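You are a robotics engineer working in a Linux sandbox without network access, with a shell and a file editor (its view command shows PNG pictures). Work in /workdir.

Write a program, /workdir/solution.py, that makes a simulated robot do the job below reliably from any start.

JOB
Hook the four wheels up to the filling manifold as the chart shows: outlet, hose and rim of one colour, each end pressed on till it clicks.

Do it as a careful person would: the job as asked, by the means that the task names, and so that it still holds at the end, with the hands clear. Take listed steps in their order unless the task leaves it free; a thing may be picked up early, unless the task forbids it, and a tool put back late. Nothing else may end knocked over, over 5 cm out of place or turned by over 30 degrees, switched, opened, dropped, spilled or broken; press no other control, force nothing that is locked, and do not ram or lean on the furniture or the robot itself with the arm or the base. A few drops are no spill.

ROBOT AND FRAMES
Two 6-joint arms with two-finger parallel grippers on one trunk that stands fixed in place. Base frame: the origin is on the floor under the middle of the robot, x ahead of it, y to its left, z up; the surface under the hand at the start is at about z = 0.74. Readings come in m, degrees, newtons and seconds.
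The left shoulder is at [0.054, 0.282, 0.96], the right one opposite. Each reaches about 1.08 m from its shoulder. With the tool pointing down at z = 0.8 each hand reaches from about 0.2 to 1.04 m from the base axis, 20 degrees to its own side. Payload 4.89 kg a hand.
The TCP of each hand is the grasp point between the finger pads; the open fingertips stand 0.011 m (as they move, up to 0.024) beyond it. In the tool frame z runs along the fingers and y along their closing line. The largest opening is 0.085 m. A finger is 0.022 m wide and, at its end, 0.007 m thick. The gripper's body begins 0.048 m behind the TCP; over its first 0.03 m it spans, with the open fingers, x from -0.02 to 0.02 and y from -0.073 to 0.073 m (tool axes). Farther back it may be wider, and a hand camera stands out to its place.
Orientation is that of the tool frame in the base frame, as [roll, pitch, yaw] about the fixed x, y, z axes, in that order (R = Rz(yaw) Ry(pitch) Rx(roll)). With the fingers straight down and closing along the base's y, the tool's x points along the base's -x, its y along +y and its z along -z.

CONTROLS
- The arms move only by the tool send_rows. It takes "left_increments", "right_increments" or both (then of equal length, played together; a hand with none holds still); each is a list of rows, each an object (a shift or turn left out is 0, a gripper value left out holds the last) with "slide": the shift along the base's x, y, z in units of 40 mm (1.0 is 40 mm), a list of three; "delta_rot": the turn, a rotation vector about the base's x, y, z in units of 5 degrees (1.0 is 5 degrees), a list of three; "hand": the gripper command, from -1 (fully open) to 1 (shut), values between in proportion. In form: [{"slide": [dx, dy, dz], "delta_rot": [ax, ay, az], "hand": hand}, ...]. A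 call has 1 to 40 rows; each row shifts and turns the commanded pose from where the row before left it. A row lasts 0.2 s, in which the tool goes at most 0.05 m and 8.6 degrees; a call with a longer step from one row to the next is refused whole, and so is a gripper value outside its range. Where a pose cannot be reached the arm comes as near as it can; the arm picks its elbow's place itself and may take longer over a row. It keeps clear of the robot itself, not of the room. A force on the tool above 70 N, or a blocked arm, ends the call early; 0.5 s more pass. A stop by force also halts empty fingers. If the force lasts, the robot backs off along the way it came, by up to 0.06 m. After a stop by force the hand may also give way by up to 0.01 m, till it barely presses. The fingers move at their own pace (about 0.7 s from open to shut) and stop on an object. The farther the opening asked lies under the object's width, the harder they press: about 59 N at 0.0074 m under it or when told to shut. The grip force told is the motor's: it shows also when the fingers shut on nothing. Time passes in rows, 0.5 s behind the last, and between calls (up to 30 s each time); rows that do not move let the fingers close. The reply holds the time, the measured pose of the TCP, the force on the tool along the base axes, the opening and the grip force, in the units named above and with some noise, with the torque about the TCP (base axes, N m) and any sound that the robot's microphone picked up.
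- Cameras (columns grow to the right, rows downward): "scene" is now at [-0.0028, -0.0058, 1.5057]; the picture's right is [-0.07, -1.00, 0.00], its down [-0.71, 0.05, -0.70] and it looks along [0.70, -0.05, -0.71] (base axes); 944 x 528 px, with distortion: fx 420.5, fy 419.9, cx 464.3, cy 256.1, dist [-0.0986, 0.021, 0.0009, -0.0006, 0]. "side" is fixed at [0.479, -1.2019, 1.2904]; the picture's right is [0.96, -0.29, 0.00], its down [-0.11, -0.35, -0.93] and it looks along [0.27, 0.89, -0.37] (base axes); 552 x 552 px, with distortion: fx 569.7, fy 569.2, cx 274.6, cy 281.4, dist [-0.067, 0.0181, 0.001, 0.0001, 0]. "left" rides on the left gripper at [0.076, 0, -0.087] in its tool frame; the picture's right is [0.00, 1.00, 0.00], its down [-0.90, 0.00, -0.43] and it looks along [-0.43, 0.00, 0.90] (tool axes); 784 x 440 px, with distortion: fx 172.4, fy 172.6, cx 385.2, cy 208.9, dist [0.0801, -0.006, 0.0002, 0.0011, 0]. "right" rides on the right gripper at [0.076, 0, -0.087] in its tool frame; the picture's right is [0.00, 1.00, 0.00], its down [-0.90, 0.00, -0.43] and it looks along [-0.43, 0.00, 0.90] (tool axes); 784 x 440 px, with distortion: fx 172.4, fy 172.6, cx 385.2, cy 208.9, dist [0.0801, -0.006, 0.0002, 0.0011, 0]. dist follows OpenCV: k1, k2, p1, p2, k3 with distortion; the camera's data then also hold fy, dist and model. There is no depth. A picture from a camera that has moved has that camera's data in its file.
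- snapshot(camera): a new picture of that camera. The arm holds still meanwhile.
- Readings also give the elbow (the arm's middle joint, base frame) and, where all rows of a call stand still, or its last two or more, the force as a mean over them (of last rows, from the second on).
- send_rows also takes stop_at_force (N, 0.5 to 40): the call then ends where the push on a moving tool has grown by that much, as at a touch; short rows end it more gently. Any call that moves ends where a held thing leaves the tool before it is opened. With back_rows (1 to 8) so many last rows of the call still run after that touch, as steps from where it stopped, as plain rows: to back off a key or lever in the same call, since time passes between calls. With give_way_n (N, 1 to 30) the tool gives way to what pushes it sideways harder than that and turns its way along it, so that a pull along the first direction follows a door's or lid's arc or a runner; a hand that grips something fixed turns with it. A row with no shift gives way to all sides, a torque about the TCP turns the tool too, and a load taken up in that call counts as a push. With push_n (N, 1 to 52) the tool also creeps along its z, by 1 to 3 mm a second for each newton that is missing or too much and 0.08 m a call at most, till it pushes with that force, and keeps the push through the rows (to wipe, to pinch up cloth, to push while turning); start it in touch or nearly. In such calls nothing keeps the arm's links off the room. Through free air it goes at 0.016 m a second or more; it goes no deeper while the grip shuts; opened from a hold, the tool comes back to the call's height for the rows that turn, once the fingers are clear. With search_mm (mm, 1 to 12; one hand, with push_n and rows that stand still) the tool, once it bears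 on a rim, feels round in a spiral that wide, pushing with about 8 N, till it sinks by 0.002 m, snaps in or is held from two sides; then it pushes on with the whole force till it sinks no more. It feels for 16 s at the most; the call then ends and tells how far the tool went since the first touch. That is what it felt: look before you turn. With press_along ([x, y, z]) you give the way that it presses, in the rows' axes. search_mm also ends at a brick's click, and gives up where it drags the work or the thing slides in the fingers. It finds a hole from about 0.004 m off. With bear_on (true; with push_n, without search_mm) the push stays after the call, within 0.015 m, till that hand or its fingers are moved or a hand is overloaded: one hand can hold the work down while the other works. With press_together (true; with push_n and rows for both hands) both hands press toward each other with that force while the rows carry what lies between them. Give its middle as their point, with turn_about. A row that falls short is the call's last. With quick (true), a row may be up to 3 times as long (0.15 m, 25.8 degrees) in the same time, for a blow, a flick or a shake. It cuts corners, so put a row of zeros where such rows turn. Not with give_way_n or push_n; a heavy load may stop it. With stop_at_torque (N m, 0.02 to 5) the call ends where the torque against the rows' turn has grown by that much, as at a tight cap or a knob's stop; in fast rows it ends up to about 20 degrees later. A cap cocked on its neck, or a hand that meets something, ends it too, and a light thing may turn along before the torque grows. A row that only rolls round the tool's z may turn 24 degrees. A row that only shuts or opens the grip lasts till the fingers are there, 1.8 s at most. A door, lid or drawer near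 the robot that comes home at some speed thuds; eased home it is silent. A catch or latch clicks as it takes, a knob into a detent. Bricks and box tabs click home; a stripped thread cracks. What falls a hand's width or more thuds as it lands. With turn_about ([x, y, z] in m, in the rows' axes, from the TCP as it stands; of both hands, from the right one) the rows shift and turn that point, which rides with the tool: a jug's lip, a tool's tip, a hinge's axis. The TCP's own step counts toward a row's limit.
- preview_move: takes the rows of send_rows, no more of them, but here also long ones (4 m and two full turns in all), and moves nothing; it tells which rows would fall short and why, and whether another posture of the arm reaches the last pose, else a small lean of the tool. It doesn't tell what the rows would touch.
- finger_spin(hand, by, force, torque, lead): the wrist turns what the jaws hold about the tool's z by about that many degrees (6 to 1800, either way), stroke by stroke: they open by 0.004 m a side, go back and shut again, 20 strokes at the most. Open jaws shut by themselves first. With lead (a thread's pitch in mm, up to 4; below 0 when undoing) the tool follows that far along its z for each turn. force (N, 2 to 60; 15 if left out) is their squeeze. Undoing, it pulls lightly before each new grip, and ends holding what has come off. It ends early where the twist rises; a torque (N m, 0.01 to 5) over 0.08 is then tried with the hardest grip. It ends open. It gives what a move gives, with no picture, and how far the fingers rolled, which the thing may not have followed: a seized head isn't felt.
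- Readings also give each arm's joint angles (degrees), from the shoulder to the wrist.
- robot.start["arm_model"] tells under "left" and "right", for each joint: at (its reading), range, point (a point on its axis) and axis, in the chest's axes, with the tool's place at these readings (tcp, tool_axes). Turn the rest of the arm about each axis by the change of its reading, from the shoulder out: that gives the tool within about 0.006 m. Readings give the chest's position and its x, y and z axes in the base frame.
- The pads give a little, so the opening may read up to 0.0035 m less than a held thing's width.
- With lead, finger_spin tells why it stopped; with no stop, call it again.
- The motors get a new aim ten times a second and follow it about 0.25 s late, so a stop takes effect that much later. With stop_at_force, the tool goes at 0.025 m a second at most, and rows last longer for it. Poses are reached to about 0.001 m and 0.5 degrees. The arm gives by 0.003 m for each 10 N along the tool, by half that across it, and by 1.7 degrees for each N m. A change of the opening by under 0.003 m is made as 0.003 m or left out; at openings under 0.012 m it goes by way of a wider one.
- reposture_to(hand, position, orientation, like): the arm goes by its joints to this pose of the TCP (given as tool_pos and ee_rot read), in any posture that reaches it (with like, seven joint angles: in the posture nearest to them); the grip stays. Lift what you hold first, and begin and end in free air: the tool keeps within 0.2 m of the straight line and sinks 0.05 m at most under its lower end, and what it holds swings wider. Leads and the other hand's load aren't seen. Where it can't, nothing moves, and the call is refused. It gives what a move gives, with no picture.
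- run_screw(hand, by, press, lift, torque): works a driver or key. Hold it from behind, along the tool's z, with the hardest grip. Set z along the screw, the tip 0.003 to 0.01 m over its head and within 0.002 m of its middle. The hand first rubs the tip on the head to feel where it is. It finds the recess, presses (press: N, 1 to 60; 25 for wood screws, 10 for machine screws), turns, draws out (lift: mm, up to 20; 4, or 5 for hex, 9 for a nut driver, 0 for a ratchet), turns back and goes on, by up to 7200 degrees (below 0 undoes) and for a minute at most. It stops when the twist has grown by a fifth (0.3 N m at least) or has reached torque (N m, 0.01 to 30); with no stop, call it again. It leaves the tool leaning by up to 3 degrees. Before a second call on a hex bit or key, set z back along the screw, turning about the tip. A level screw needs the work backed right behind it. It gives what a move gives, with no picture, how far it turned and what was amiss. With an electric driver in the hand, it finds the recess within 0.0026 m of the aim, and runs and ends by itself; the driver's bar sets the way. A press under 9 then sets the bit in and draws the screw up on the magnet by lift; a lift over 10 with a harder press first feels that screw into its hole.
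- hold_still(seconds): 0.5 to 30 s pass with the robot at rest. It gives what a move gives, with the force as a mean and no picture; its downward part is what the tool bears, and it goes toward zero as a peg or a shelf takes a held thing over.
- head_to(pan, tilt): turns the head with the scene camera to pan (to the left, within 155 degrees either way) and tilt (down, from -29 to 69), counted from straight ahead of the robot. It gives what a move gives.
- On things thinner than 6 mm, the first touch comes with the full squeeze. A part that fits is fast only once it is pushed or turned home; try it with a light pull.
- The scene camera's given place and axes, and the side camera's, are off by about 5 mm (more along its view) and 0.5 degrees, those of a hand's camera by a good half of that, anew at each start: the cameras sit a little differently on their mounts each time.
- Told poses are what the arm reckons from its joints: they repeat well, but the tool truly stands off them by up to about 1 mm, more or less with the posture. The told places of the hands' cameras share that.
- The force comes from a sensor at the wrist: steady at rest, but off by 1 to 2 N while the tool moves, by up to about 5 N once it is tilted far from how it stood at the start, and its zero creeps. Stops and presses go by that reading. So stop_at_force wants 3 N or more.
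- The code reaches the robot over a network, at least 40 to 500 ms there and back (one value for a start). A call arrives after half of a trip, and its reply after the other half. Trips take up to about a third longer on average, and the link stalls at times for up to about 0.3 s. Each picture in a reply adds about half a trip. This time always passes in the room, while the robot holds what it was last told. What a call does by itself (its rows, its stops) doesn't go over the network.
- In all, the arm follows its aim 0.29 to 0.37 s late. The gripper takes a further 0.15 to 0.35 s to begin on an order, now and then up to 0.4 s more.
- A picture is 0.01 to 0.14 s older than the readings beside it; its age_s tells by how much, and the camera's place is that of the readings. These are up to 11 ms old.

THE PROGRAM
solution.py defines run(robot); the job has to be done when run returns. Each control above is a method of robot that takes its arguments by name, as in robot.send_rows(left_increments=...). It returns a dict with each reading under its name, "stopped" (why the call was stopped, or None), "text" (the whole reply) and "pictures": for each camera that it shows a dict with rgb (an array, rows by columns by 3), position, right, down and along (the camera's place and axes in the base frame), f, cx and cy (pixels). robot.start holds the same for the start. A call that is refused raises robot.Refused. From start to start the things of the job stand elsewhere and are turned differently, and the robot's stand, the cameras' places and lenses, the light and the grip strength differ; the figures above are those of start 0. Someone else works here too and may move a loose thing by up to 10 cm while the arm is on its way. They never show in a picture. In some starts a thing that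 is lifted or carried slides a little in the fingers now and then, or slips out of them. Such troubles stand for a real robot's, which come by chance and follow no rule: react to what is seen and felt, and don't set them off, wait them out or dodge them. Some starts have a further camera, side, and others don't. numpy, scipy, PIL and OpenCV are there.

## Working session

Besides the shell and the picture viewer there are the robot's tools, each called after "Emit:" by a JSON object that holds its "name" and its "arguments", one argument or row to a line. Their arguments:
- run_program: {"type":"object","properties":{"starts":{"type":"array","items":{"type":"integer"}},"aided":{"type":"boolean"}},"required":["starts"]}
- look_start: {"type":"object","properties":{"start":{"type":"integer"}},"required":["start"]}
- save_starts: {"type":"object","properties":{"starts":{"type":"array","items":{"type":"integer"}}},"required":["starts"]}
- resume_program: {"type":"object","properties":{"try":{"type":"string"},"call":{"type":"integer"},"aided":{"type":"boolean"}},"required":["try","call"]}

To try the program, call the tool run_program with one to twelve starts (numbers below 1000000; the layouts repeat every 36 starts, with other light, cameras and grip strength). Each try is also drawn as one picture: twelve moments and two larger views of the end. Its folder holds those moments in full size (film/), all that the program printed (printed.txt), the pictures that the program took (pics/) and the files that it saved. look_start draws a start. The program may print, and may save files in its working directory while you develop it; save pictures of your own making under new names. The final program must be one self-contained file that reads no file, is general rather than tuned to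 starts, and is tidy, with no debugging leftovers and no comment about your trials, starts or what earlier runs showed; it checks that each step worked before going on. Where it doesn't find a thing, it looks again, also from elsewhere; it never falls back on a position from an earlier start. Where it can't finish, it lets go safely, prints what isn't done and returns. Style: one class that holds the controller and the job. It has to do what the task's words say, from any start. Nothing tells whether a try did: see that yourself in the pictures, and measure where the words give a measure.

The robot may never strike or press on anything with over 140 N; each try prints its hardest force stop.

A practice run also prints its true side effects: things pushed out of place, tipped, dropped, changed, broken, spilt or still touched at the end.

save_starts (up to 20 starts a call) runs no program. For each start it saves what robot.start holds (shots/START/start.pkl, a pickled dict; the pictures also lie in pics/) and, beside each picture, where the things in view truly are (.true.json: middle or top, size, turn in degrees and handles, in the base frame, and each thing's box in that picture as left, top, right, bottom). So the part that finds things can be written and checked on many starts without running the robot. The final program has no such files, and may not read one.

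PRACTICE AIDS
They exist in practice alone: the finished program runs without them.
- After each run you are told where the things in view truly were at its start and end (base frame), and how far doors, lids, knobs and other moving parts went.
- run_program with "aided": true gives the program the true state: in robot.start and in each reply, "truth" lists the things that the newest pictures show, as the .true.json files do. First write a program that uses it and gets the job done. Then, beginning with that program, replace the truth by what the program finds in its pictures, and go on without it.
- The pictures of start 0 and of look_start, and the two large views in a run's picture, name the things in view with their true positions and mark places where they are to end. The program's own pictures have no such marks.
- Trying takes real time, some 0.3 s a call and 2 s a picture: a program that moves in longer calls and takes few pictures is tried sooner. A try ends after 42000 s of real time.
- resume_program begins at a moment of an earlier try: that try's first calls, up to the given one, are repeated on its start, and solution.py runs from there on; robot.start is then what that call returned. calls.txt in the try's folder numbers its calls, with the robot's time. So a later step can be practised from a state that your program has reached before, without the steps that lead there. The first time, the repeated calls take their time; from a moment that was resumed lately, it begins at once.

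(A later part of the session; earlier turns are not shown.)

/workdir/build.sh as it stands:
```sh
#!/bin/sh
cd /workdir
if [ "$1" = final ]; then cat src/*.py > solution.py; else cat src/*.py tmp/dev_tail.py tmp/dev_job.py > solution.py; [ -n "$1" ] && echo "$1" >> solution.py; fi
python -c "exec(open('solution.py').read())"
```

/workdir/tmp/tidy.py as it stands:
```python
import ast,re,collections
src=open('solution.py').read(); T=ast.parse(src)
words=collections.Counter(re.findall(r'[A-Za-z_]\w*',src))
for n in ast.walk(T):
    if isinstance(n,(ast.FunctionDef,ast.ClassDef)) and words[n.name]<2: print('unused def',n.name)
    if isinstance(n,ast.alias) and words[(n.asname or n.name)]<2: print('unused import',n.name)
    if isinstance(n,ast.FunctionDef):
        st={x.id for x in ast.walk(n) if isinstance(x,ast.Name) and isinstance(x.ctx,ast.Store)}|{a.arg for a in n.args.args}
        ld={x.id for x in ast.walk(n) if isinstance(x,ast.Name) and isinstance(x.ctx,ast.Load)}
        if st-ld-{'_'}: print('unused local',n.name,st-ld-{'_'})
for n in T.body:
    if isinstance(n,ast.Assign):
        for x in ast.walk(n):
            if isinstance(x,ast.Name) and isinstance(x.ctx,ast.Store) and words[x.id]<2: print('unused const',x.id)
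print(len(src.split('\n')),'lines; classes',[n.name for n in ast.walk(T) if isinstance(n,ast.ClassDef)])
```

```bash
cd /workdir && ./build.sh final && python3 tmp/tidy.py; wc solution.py; sed -n 1,620p solution.py
```

```text
unused def __init__
1805 lines; classes ['WheelHookUp']
 1804 11470 93021 solution.py
"""Hooks four wheels up to a filling manifold: outlet, hose and rim of one colour.

The hand cameras find the outlets, the valves and the hose ends by fitting their known shapes to
pictures from several places. Each end is taken with the tool leaning against its axis, stood
upright over its socket and pressed on until it is heard to snap.
"""
from collections import Counter
from functools import lru_cache
from itertools import permutations, product
from types import SimpleNamespace as Record

import cv2
import numpy as np
from scipy.ndimage import gaussian_filter1d, map_coordinates
from scipy.optimize import least_squares
from scipy.sparse.csgraph import connected_components, dijkstra, minimum_spanning_tree
from scipy.spatial import cKDTree
from scipy.spatial.transform import Rotation

UP = np.array([0.0, 0.0, 1.0])
DOWN = -UP
SIDE = {"left": 1, "right": -1}

# Paint: hue in degrees, hue tolerance as a slope, chroma of the pure paint.
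PAINT = {"red": (1, 0.25, 0.60), "yellow": (47, 0.22, 0.62), "green": (138, 0.25, 0.50), "blue": (222, 0.11, 0.54)}
USUAL_GREY = 0.6

# Sizes of the work, in metres.
TABLE = 0.74
TYRE_RADIUS, TYRE_TOP = 0.081, TABLE + 0.046
RIM_RADIUS, RIM_TOP = 0.060, TABLE + 0.042
VALVE_OFFSET, VALVE_TOP = 0.034, TABLE + 0.078
STEM_LENGTH = 0.056
OUTLET_PITCH, OUTLET_TOP = 0.05, TABLE + 0.068
GRIP_WIDTH, FERRULE_WIDTH, HOSE_WIDTH = 0.018, 0.0104, 0.007

# Hose ends, along their axis from the middle of the coloured grip: parts as (from, to, radius,
# material), the tip, the shoulder between grip and ferrule, and the grip's height once it is seated.
FITTING = {
    "plug": Record(tip=0.0355, shoulder=-0.0125, seated=OUTLET_TOP + 0.0205, parts=[
        (-0.032, -0.023, 0.0038, "paint"), (-0.023, -0.0125, 0.0052, "steel"), (-0.0125, 0.0125, 0.0092, "paint"),
        (0.0125, 0.0205, 0.0083, "steel"), (0.0205, 0.0355, 0.0036, "steel")]),
    "chuck": Record(tip=0.0225, shoulder=-0.0105, seated=VALVE_TOP + 0.013, parts=[
        (-0.03, -0.021, 0.0038, "paint"), (-0.021, -0.0105, 0.0052, "steel"), (-0.0105, 0.0105, 0.0092, "paint"),
        (0.0105, 0.022, 0.0085, "brass")]),
}
# How deep a tip lies once it is inside its socket: at a touch, at a light push (from, to) and at a firm one.
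ENTRY = {"plug": Record(touch=0.003, light=(0.0022, 0.0116), firm=0.005),
         "chuck": Record(touch=0.0016, light=(0.0004, 0.0068), firm=0.0018)}
ENDS = list(product(PAINT, FITTING))
INNER_HOSE, OUTER_HOSE = 0.30, 0.44
# A part of a hose that stands out farther than this from the hand droops, and makes a loop when it is laid down.
OVERHANG = 0.125

CARRY = TABLE + 0.165
GOOD_FIT = 0.45
APPROACH = 0.055
OPEN, LET_GO = 0.085, 0.032
ROW_SHIFT, ROW_TURN = 0.035, 8.0

# The head start that a hose gets when the next task is chosen.
BEGUN, IN_THE_WAY = -42, -25

# The hand camera as built, in the tool frame: its place and its right, down and along axes.
CAMERA_PLACE = np.array([0.0757, 0.0, -0.0862])
CAMERA_AXES = np.array([[0, 1, 0], [-0.9027, 0, -0.4303], [-0.4303, 0, 0.9027]])

# Straight edges of the open gripper's outline on its +y side, in the tool frame.
GRIPPER_EDGES = np.array([
    [[0.00778, 0.04354, 0.01196], [0.0081, 0.04946, 0.01183]],
    [[-0.00638, 0.04298, 0.01178], [0.00586, 0.04308, 0.01202]],
    [[-0.01325, 0.04381, -0.0227], [-0.01355, 0.04411, 0.00785]],
    [[0.0181, 0.02117, -0.05858], [0.01787, 0.03015, -0.0481]],
    [[0.00801, 0.00914, -0.04697], [0.00794, 0.01521, -0.04693]],
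    [[0.00486, 0.00182, -0.04693], [0.00758, 0.00732, -0.04695]],
    [[0.00838, 0.05089, 0.01009], [0.00842, 0.0509, 0.00493]],
])


# ---------------------------------------------------------------- geometry

def unit(v):
    v = np.asarray(v, float)
    return v / max(np.linalg.norm(v), 1e-12)


def level(azimuth):
    """The horizontal unit vector at an azimuth in degrees."""
    return np.array([np.cos(np.radians(azimuth)), np.sin(np.radians(azimuth)), 0.0])


def azimuth_of(v):
    return np.degrees(np.arctan2(v[1], v[0]))


def wrap(angle):
    return (angle + 180) % 360 - 180


def turn(axis, degrees):
    return Rotation.from_rotvec(unit(axis) * np.radians(degrees)).as_matrix()


def frame(z, toward_x):
    """The rotation with this z axis whose x axis lies as near as it can to toward_x."""
    z = unit(z)
    x = unit(toward_x - z * (z @ toward_x))
    return np.column_stack([x, np.cross(z, x), z])


def across(axis):
    """Two unit vectors square to the axis; the first is the one that points most upward."""
    return frame(axis, UP if abs(axis[2]) < 0.999 else level(0)).T[:2]


def at_height(point, z):
    return np.array([point[0], point[1], z])


CIRCLE = np.column_stack([np.cos(np.arange(16) * np.pi / 8), np.sin(np.arange(16) * np.pi / 8)])
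DIRECTIONS = np.array([np.sqrt(1 - z * z) * level(137.508 * i) + z * UP for i, z in enumerate(np.linspace(-1, 1, 500))])


def cone(origin, axis, start, end, radius, end_radius=None):
    """Points on both end circles of a round part."""
    ring = 1.013 * CIRCLE @ across(axis)
    return np.vstack([origin + axis * start + ring * radius, origin + axis * end + ring * (end_radius or radius)])


def finger_reach(opening):
    """How far the fingertips stand beyond the TCP."""
    return 0.024 - 0.013 * (max(opening - 0.01, 0) / 0.075) ** 2


def gripper_blocks(opening):
    """The gripper as blocks in the tool frame, each (z, x from, x to, y from, y to) at both its ends."""
    w, tip = opening / 2, finger_reach(opening)
    knee = -0.068 - 0.6 * (0.024 - tip)
    finger = [
        [(tip, -0.011, 0.011, w, w + 0.007), (tip - 0.0375, -0.011, 0.011, w, w + 0.007)],
        [(tip - 0.007, -0.009, 0.009, w + 0.005, w + 0.012), (tip - 0.042, -0.011, 0.011, w + 0.005, w + 0.015)],
        [(tip - 0.041, -0.014, 0.014, w, w + 0.032), (knee, -0.014, 0.014, 0.03, 0.069 + 0.05 * w)],
        [(tip - 0.043, -0.0195, 0.0195, w, w + 0.014), (-0.062, -0.0195, 0.0195, 0.007, 0.03)],
        [(knee, -0.014, 0.014, 0.03, 0.069), (-0.095, -0.014, 0.014, 0.03, 0.045 + 0.5 * w)],
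    ]
    mirrored = [[(z, x0, x1, -y1, -y0) for z, x0, x1, y0, y1 in block] for block in finger]
    return finger + mirrored + [
        [(-0.048, -0.014, 0.014, -0.022, 0.022), (-0.092, -0.022, 0.022, -0.04, 0.04)],
        [(-0.092, -0.036, 0.036, -0.036, 0.036), (-0.16, -0.036, 0.036, -0.036, 0.036)],
        [(-0.08, -0.061, -0.035, -0.019, 0.019), (-0.126, -0.061, -0.035, -0.019, 0.019)],
        [(-0.08, 0.068, 0.092, -0.021, 0.021), (-0.12, 0.04, 0.102, -0.021, 0.021)],
    ]


def block_points(block, spacing):
    """A grid of points through a block."""
    ends = np.array(block)
    counts = [int(size / spacing) + 2 for size in
              (np.ptp(ends[:, 0]), np.max(ends[:, 2] - ends[:, 1]), np.max(ends[:, 4] - ends[:, 3]))]
    s, u, v = (g.ravel() for g in np.meshgrid(*(np.linspace(0, 1, n) for n in counts)))
    z, x0, x1, y0, y1 = (ends[0] + s[:, None] * (ends[1] - ends[0])).T
    return np.column_stack([x0 + u * (x1 - x0), y0 + v * (y1 - y0), z])


# ---------------------------------------------------------------- pictures

def lens_of(picture):
    return Record(f=picture["f"], fy=picture.get("fy", picture["f"]), cx=picture["cx"], cy=picture["cy"],
                  dist=np.array(picture.get("dist", np.zeros(5)), float))


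def pixels_of(lens, local):
    """Pixels of points given in a camera's own axes; points outside its field land far off."""
    depth = np.maximum(local[..., 2], 1e-4)
    x, y = local[..., 0] / depth, local[..., 1] / depth
    r2 = x * x + y * y
    k1, k2, p1, p2, k3 = lens.dist
    gain = 1 + r2 * (k1 + r2 * (k2 + r2 * k3))
    uv = np.stack([lens.f * (x * gain + 2 * p1 * x * y + p2 * (r2 + 2 * x * x)) + lens.cx,
                   lens.fy * (y * gain + p1 * (r2 + 2 * y * y) + 2 * p2 * x * y) + lens.cy], -1)
    wide = r2 > 8
    uv[wide] = np.stack([x[wide], y[wide]], -1) / np.sqrt(r2[wide])[:, None] * 700 + (lens.cx, lens.cy)
    return uv


def project(view, points):
    return pixels_of(view.lens, (np.atleast_2d(points) - view.place) @ view.axes.T)


def rays_of(view, uv):
    lens = view.lens
    matrix = np.array([[lens.f, 0, lens.cx], [0, lens.fy, lens.cy], [0, 0, 1]])
    flat = cv2.undistortPointsIter(np.asarray(uv, float).reshape(-1, 1, 2), matrix, lens.dist, None, None,
                                   (3, 30, 1e-8)).reshape(-1, 2)
    return np.column_stack([flat, np.ones(len(flat))]) @ view.axes


def sample(image, uv):
    """The image between its pixels; zero outside."""
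    flat = uv.reshape(-1, 2)
    return map_coordinates(image, [flat[:, 1], flat[:, 0]], order=1).reshape(uv.shape[:-1])


def outline_mask(shape, outlines, grow=0):
    """The pixels inside the convex hulls of some sets of image points."""
    mask = np.zeros(shape, np.uint8)
    for uv in outlines:
        cv2.fillConvexPoly(mask, cv2.convexHull(np.round(uv * 8).astype(np.int32)), 1, shift=3)
    return cv2.dilate(mask, np.ones((2 * grow + 1, 2 * grow + 1), np.uint8)).astype(bool)


def paint_maps(rgb, gain):
    """How much of each paint every pixel shows, and its brightness, after balancing the grey and the exposure."""
    rgb = rgb.astype(np.float32)
    some = rgb[::4, ::4].reshape(-1, 3)
    grey = some[(some.max(1) < 245) & (some.min(1) > 60) & (np.ptp(some, axis=1) < 0.25 * some.max(1))]
    if len(grey) > 100:
        rgb /= np.median(grey / grey.mean(1, keepdims=True), 0)
    red, green, blue = np.moveaxis(gain * rgb, 2, 0)
    value = gain * rgb.max(2)
    u, v = (red - (green + blue) / 2) / (value + 15), 0.866 * (green - blue) / (value + 15)
    maps = {}
    for colour, (hue, slope, chroma) in PAINT.items():
        pure = np.array(cv2.cvtColor(np.float32([[[hue, 1, 1]]]), cv2.COLOR_HSV2RGB)[0, 0], float)
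        cos, sin = unit([pure[0] - (pure[1] + pure[2]) / 2, 0.866 * (pure[1] - pure[2])])
        along, off = u * cos + v * sin, v * cos - u * sin
        share = np.clip((along - 0.07) / (0.88 * chroma - 0.07), 0, 1) * np.clip((value - 20) / 45, 0, 1)
        maps[colour] = (share * np.exp(-(off / (0.025 + slope * np.abs(along))) ** 4)).astype(np.float32)
    return maps, value / 255


def camera_mount(pictures):
    """Where a hand camera truly sits (place and axes in the tool frame), from the open gripper's outline.

    The record also holds the camera's lens and the gain that brings its pictures to the usual brightness.
    """
    lens = lens_of(pictures[0])
    greys = [picture["rgb"].max(2) / 255.0 for picture in pictures]
    gain = float(USUAL_GREY / np.median([grey[:len(grey) // 2] for grey in greys]))
    along = np.linspace(0, 1, 7)[None, :, None]
    half = GRIPPER_EDGES[:, None, 0] * (1 - along) + GRIPPER_EDGES[:, None, 1] * along
    edges = np.concatenate([half, half[:, ::-1] * (1, -1, 1)])

    def mount(x):
        axes = Rotation.from_rotvec(x[:3]).as_matrix() @ CAMERA_AXES
        return Record(place=CAMERA_PLACE + x[3:6], axes=axes, lens=lens, gain=gain)

    run = np.gradient(project(mount(np.zeros(6)), edges), axis=1)
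    normal = np.stack([run[..., 1], -run[..., 0]], -1) / np.linalg.norm(run, axis=-1, keepdims=True)
    bright = cv2.GaussianBlur(np.minimum(np.max(greys, 0), 0.45), (0, 0), 2)
    places = 0.0015 * np.array(list(product(range(-9, 10), range(-9, 10), range(-14, 15))))
    outlines = project(mount(np.zeros(6)), edges - places[:, None, None])
    contrast = (sample(bright, outlines + 3 * normal) - sample(bright, outlines - 3 * normal)).mean((1, 2))
    x = np.r_[0, 0, 0, places[contrast.argmax()], 0.5]
    for reach in (8, 5, 3):
        steps = np.arange(-reach, reach + 0.1, 0.25)
        start = project(mount(x), edges)
        lines = start[..., None, :] + steps[:, None] * normal[..., None, :]
        rise = np.array([gaussian_filter1d(sample(grey, lines), 3, order=1, mode="nearest") for grey in greys])
        weight = np.clip(rise.max(-1) / 0.025 - 0.3, 0, 1)
        peak = np.clip(rise - 0.6 * rise.max(-1, keepdims=True), 0, None) + 1e-12
        peak *= np.abs(steps - steps[rise.argmax(-1)][..., None]) < 2
        found = peak @ steps / peak.sum(-1)

        def misfit(x):
            """The last parameter is how far blur moves all edges outward."""
            off = ((project(mount(x), edges) - start) * normal).sum(-1) + x[6] - found
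            return np.r_[(weight * off).ravel() / np.sqrt(len(greys)), x[:3] / 0.001, x[3:6] / 0.02, x[6]]

        x = least_squares(misfit, x, loss="soft_l1", f_scale=reach / 8, x_scale=[0.003] * 6 + [1]).x
    return mount(x)


def tool_rotation(picture):
    return np.array([picture["right"], picture["down"], picture["along"]], float).T @ CAMERA_AXES


def make_view(picture, mount, told_place, opening):
    """A hand camera's picture with its true pose, its paint maps and what the gripper leaves open."""
    rotation = tool_rotation(picture)
    position = picture["position"] - rotation @ told_place
    view = Record(lens=mount.lens, place=position + rotation @ mount.place, axes=mount.axes @ rotation.T,
                  tool=(position, rotation))
    view.paint, view.value = paint_maps(picture["rgb"], mount.gain)
    blocks = [project(mount, block_points(block, 0.02)) for block in gripper_blocks(opening)[:-2]]
    view.open = (~outline_mask(view.value.shape, blocks, 1)).astype(np.float32)
    view.open[:2] = view.open[-2:] = view.open[:, :2] = view.open[:, -2:] = 0
    return view


def patch_around(view, points, images, weight):
    """The pixels around some points of a view: where they are, what the images show there, their weights."""
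    uv = project(view, points)
    size = np.ptp(uv, axis=0).max()
    if size > 400:
        return None
    inside = outline_mask(weight.shape, [uv], int(3 + 0.08 * size)) & (weight > 0)
    stride = 1 + int(np.sqrt(inside.sum() / 2500))
    rows, columns = np.nonzero(inside[::stride, ::stride])
    rows, columns = rows * stride, columns * stride
    if len(rows) < 40:
        return None
    shown = np.column_stack([image[rows, columns] for image in images])
    return Record(view=view, uv=np.column_stack([columns, rows]).astype(np.float32), weight=weight[rows, columns],
                  shown=shown, ground=np.zeros_like(shown), blur=1.6 + 0.7 * stride)


def paint_over(patch, solids):
    """What a patch would show of convex solids, each (points, values), the farthest drawn first."""
    drawn = patch.ground
    for points, values in sorted(solids, key=lambda solid: -np.linalg.norm(solid[0].mean(0) - patch.view.place)):
        hull = cv2.convexHull(project(patch.view, points).astype(np.float32))[:, 0].astype(float)
        run = np.roll(hull, -1, 0) - hull
        normal = np.column_stack([run[:, 1], -run[:, 0]]) / (np.linalg.norm(run, axis=1)[:, None] + 1e-9)
        outside = (normal @ patch.uv.T - (normal * hull).sum(1)[:, None]).max(0)
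        cover = np.clip(0.5 - outside / patch.blur, 0, 1)[:, None]
        drawn = drawn + cover * (np.asarray(values) - drawn)
    return drawn
< truncated lines 322-328 >
...ds)
        wrong = (np.clip(np.abs(drawn - patch.shown) - 0.2, 0, 0.6) / 0.6).max(1) @ patch.weight
        total = (np.maximum(drawn, patch.shown) - patch.ground).max(1) @ patch.weight
        shares.append((wrong + 5) / (total + 5))
    return np.mean(sorted(shares)[:len(shares) - len(shares) // 3])


def fit_solids(solids_at, patches, spread, rounds=12):
    """Fits solids to patches. Gives the parameters (zero at first, likely within spread) and the misfit."""
    spread = np.asarray(spread, float)

    def residuals(x):
        solids = solids_at(x)
        parts = [((paint_over(patch, solids) - patch.shown) * patch.weight[:, None]).ravel() for patch in patches]
        return np.concatenate(parts + [0.5 * x / spread])

    x, steps = np.zeros(len(spread)), np.where(spread < 0.01, 0.0002, 0.01)
    for _ in range(rounds):
        now = residuals(x)
        slopes = np.column_stack([residuals(x + step) - now for step in np.diag(steps)])
        trust = 1 / np.sqrt(1 + (now / 0.4) ** 2)
        trust[-len(x):] = 1
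        move = np.linalg.solve(slopes.T @ (slopes * trust[:, None]), -slopes.T @ (now * trust))
        x = x + steps * move / max(1, np.abs(move).max() / 15)
        if np.abs(move).max() < 0.3:
            break
    return x, misfit_of(solids_at(x), patches)


# ---------------------------------------------------------------- finding the work

def seen_at(views, images, points):
    """The mean of one image for each view at some points, over the views that show them."""
    total, count = 0, 0.2
    for view, image in zip(views, images):
        uv = project(view, points)
        weight = sample(view.open, uv)
        total, count = total + weight * sample(image, uv), count + weight
    return total / count


def table_grid(z, step):
    x, y = np.meshgrid(np.arange(0.45, 1.25, step), np.arange(-0.8, 0.8, step), indexing="ij")
    return np.stack([x, y, np.full_like(x, z)], -1)


def ring_mean(image, step, inner, outer):
    span = np.arange(-int(outer / step), int(outer / step) + 1) * step
    distance = np.hypot(*np.meshgrid(span, span))
    ring = ((distance >= inner) & (distance <= outer)).astype(float)
    return cv2.filter2D(image, -1, ring / ring.sum())


def darkness(view, colour):
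    return np.clip((0.42 - view.value) / 0.2, 0, 1) * (1 - view.paint[colour])


def find_wheel(views, colour):
    """The middle of the rim of this colour: a painted disc inside a dark tyre."""
    step = 0.003
    grid = table_grid(RIM_TOP, step)
    paint = seen_at(views, [view.paint[colour] for view in views], grid)
    dark = seen_at(views, [darkness(view, colour) for view in views], grid)
    score = ring_mean(paint, step, 0.04, RIM_RADIUS) * ring_mean(dark, step, RIM_RADIUS + 0.001, 0.075)
    if score.max() < 0.16:
        return None
    best = grid[np.unravel_index(score.argmax(), score.shape)]
    weight = np.clip(score - 0.9 * score.max(), 0, None) * (np.linalg.norm(grid - best, axis=-1) < 0.02)
    return np.tensordot(weight, grid, 2) / weight.sum()


def rim_mask(view, wheel, radius, grow=0):
    return outline_mask(view.value.shape, [project(view, cone(wheel, UP, 0, 0, radius))], grow)


def find_valve(views, colour, wheel):
    """The top of a wheel's valve, from its black stem against the rim."""
    dark = [darkness(view, colour) for view in views]
    inside = [view.open * rim_mask(view, wheel, RIM_RADIUS - 0.004) for view in views]
    places = np.array([wheel + radius * level(angle) for angle in range(0, 360, 3)
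                       for radius in VALVE_OFFSET + np.array([-0.003, 0, 0.003])])
    stems = places[:, None] + np.linspace(-0.015, 0.022, 8)[:, None] * UP
    score = seen_at(views, [image * mask for image, mask in zip(dark, inside)], stems).mean(1)
    start = at_height(places[score.argmax()], VALVE_TOP)

    def solids(x):
        top = start + (x[0], x[1], 0)
        return [(cone(top, DOWN, 0.011, STEM_LENGTH, 0.005, 0.0062), [1])]

    stem = solids((0, 0))[0][0]
    patches = [patch_around(view, stem, [image], mask) for view, image, mask in zip(views, dark, inside)]
    patches = [patch for patch in patches if patch]
    if len(patches) < 2:
        return None
    x, misfit = fit_solids(solids, patches, [0.004, 0.004])
    return start + (x[0], x[1], 0) if misfit < 0.88 else None


def outlet_solids(top):
    """An outlet's brass mouth and nut and its painted sleeve, with their values as (paint, brass)."""
    return [(cone(top, DOWN, 0, 0.002, 0.0085), (0, 1)), (cone(top, DOWN, 0.002, 0.016, 0.012), (1, 0)),
            (cone(top, DOWN, 0.016, 0.028, 0.0095), (0, 1))]


def find_manifold(views, wheels):
    """The middle and the direction of the row of outlets, and the top of the outlet of each colour."""
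    step = 0.003
    grid = table_grid(OUTLET_TOP - 0.008, step)
    maps = []
    for colour in PAINT:
        paint = seen_at(views, [view.paint[colour] for view in views], grid)
        paint[np.linalg.norm(grid - wheels[colour], axis=-1) < TYRE_RADIUS] = 0
        maps.append(ring_mean(paint, step, 0.008, 0.013) - ring_mean(paint, step, 0.02, 0.028))
    slots = (np.arange(4) - 1.5) * OUTLET_PITCH
    best = Record(score=0.8)
    for yaw in range(0, 180, 2):
        shifted = [[np.roll(image, -np.round(slot * level(yaw)[:2] / step).astype(int), (0, 1)) for image in maps]
                   for slot in slots]
        cell = np.unravel_index(np.sum([np.max(slot, 0) for slot in shifted], 0).argmax(), maps[0].shape)
        for order in permutations(range(4)):
            score = sum(shifted[slot][colour][cell] for colour, slot in enumerate(order))
            if score > best.score:
                best = Record(score=score, middle=at_height(grid[cell], OUTLET_TOP), yaw=yaw, slots=slots[list(order)])
    if best.score <= 0.8:
        return None

    def tops(x):
        return best.middle + (x[0], x[1], 0) + best.slots[:, None] * level(best.yaw + np.degrees(x[2]))

    def solids(x):
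        channel = dict(zip(PAINT, np.eye(4)))
        return [(points, paint * channel[colour] + brass * channel["yellow"])
                for colour, top in zip(PAINT, tops(x)) for points, (paint, brass) in outlet_solids(top)]

    outlines = [np.vstack([points for points, _ in outlet_solids(top)]) for top in tops(np.zeros(3))]
    patches = [patch_around(view, outline, view.paint.values(), view.open) for view in views for outline in outlines]
    x, _ = fit_solids(solids, [patch for patch in patches if patch], [0.004, 0.004, 0.06])
    along = level(best.yaw + np.degrees(x[2]))
    return Record(middle=tops(x).mean(0), along=along, front=np.cross(UP, along), outlets=dict(zip(PAINT, tops(x))))


def clearance(scene, points):
    """How far points lie outside the wheels, the valves, the manifold and the hose ends that are on."""
    def outside(sideways, top):
        above = points[..., 2] - top
        return np.hypot(np.maximum(sideways, 0), np.maximum(above, 0)) + np.minimum(np.maximum(sideways, above), 0)

    def post(place, radius, top):
        return outside(np.hypot(points[..., 0] - place[0], points[..., 1] - place[1]) - radius, top)

    manifold = scene.manifold
    along = np.abs((points - manifold.middle) @ manifold.along)
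    before = (points - manifold.middle) @ manifold.front
    gaps = [outside(np.maximum(along - 0.102, np.abs(before) - 0.018), TABLE + 0.04),
            outside(np.maximum(along - 0.117, np.abs(before) - 0.026), TABLE + 0.007),
            outside(np.maximum(along - 0.008, np.abs(before + 0.033) - 0.033), TABLE + 0.032)]
    for colour in PAINT:
        gaps += [post(scene.wheels[colour], TYRE_RADIUS, TYRE_TOP),
                 post(scene.sockets[colour, "chuck"], 0.0065, VALVE_TOP),
                 post(scene.sockets[colour, "plug"], 0.012, OUTLET_TOP)]
    for colour, kind in scene.on:
        gaps.append(post(scene.sockets[colour, kind], 0.0105, FITTING[kind].seated + 0.035))
    return np.min(gaps, 0)


def other_end(kind):
    return "chuck" if kind == "plug" else "plug"


def seated_middle(scene, colour, kind):
    return at_height(scene.sockets[colour, kind], FITTING[kind].seated)


def hose_pixels(view, scene, colour):
    """Where a view can show a hose of this colour: not where fixed things have the same colour."""
    fixed = [cone(scene.wheels[colour], UP, 0, 0, RIM_RADIUS + 0.003)]
    fixed += [cone(top, DOWN, 0, 0.03, 0.013) for (paint, kind), top in scene.sockets.items()
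              if kind == "plug" and colour in (paint, "yellow")]
    if colour == "yellow":
        fixed.append(cone(at_height(scene.manifold.middle, TABLE + 0.022), scene.manifold.front, -0.016, -0.036, 0.011))
    return view.open * ~outline_mask(view.value.shape, [project(view, points) for points in fixed], 1)


def brass_of_others(scene):
    """The brass collars of the chucks found so far, which pass for yellow paint."""
    return ([fit.middle + 0.017 * fit.axis for fit in scene.ends.values() if fit.kind == "chuck"]
            + [scene.sockets[end] for end in scene.on if end[0] != "yellow" and end[1] == "chuck"])


def trace_hose(views, scene, colour):
    """Points where the views agree on this colour, and how thick the painted thing is at each."""
    masks = [hose_pixels(view, scene, colour) for view in views]
    paints = [view.paint[colour] * mask for view, mask in zip(views, masks)]
    radii = [cv2.distanceTransform((paint > 0.5).astype(np.uint8), cv2.DIST_L2, 5) for paint in paints]
    near = [cv2.GaussianBlur(paint, (0, 0), 1.0) for paint in paints]
    heights = TABLE + np.arange(0.004, 0.31, 0.002)
    points, thickness = [np.zeros((0, 3))], [np.zeros(0)]
    for view, radius in zip(views, radii):
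        ridge = (radius > 0) & (radius >= cv2.dilate(radius, np.ones((3, 3), np.uint8)) - 0.5)
        rows, columns = np.nonzero(ridge)
        _, some = np.unique(rows // 3 * 1000 + columns // 3, return_index=True)
        if not len(some):
            continue
        rays = rays_of(view, np.column_stack([columns[some], rows[some]]))
        rays = rays[rays[:, 2] < -0.35 * np.linalg.norm(rays, axis=1)]
        line = view.place + rays[:, None] * ((heights - view.place[2]) / rays[:, 2:])[..., None]
        shown = seen = width = 0
        for other, mask, paint, size in zip(views, masks, near, radii):
            uv = project(other, line)
            depth = (line - other.place) @ other.axes[2]
            stretch = 1 + other.lens.dist[0] * np.minimum(((line - other.place) ** 2).sum(-1) / depth ** 2 - 1, 4)
            hit = np.minimum(sample(paint, uv) / 0.8, 1)
            shown, seen = shown + hit, seen + sample(mask, uv)
            width = width + hit * (sample(size, uv) - 0.5) * depth / other.lens.f / stretch
        width = width / (shown + 1e-6)
        score = shown / (seen + 1) - 0.3 * (heights - TABLE) + 10 * np.minimum(width, 0.008)
        score[:, :4] += 0.08
        offset = line - scene.manifold.middle
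        score[np.abs(offset @ scene.manifold.front + 0.04) > 0.35] = 0
        score[(np.abs(offset @ scene.manifold.along) > 0.65) | (clearance(scene, line) < -0.025)] = 0
        best = np.arange(len(line)), score.argmax(1)
        sure = (score[best] > 0.6) & (shown[best] > 1.7)
        points.append(line[best][sure])
        thickness.append(2 * width[best][sure])
    points, thickness = np.vstack(points), np.concatenate(thickness)
    dense = cKDTree(points).query_ball_point(points, 0.008, return_length=True) >= 4
    for place in brass_of_others(scene) if colour == "yellow" else ():
        dense &= np.linalg.norm(points - place, axis=1) > 0.012
    seats = [top for socket, top in scene.sockets.items() if socket in scene.on and socket[0] == colour]
    borne = np.any([points[:, 2] < TABLE + 0.13] + [np.linalg.norm(points - top, axis=1) < 0.26 for top in seats], 0)
    return points[dense & borne], thickness[dense & borne]


def thinned(points):
    """One point for each small cell, without those that stand alone or in small specks."""
    if not len(points):
        return points
    points = points[np.unique(np.round(points / 0.005), axis=0, return_index=True)[1]]
    gaps = np.linalg.norm(points[:, None] - points, axis=-1)
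    count, groups = connected_components(gaps < 0.015, directed=False)
    sizes = np.array([gaps[groups == group][:, groups == group].max() for group in range(count)])
    return points[(np.bincount(groups)[groups] >= 6) & (sizes[groups] > 0.024)]


def fitting_solids(colour, kind, middle, axis):
    """A hose end's parts, with their values as (its paint, brass)."""
    yellow = int(colour == "yellow")
    values = {"paint": (1, yellow), "brass": (0.7 * yellow, 0.7), "steel": (0, 0)}
    return [(cone(middle, axis, *sizes), values[material]) for *sizes, material in FITTING[kind].parts]


def fitting_patches(views, scene, colour, middle, axis=None):
    """The pixels around a hose end in each view, without those in which other things may hide it."""
    outline = middle + 0.03 * DIRECTIONS[::7] if axis is None else cone(middle, axis, -0.026, 0.028, 0.013)
    patches = []
    for view in views:
        paints = [view.paint[colour], view.paint["yellow"]]
        patch = patch_around(view, outline, paints, hose_pixels(view, scene, colour))
        if patch:
            rays = rays_of(view, patch.uv)
            rays /= np.linalg.norm(rays, axis=1)[:, None]
            ranges = np.linalg.norm(middle - view.place) - np.arange(0.015, 0.1, 0.008)
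            in_sight = clearance(scene, view.place + rays[:, None] * ranges[:, None]).min(1) > -0.001
            patch.weight = patch.weight * in_sight
            if colour != "yellow":
                patch.ground[:, 1] = patch.shown[:, 1]
            if patch.weight.mean() > 0.3:
                patches.append(patch)
    return patches


def rest_height(kind, axis):
    """How high the middle of a hose end lies when the end touches the table."""
    return TABLE + max(radius * np.hypot(*axis[:2]) - along * axis[2]
                       for *ends, radius, _ in FITTING[kind].parts[2:] for along in ends)


def fit_fitting(patches, colour, kind, middle, axis, spread=(0.006, 0.006, 0.006, 0.5, 0.5),
                toward=None, resting=False):
    """The pose of a hose end near a guess, free or resting on the table.

    The spread is along it, up (or toward a given side), sideways, and for its turns up and sideways.
    """
    up, sideways = across(axis) if toward is None else frame(axis, toward).T[:2]

    def pose(x):
        place, way = middle + x[:3] @ [axis, up, sideways], unit(axis + x[3:] @ [up, sideways])
        return at_height(place, rest_height(kind, way)) if resting else place, way

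    x, misfit = fit_solids(lambda x: fitting_solids(colour, kind, *pose(x)), patches, spread)
    return Record(colour=colour, kind=kind, middle=pose(x)[0], axis=pose(x)[1], misfit=misfit)


def rested(patches, fit):
    """A hose end is taken to rest on the table, and to lie flat, where that fits about as well."""
    gap = fit.middle[2] - rest_height(fit.kind, fit.axis)
```

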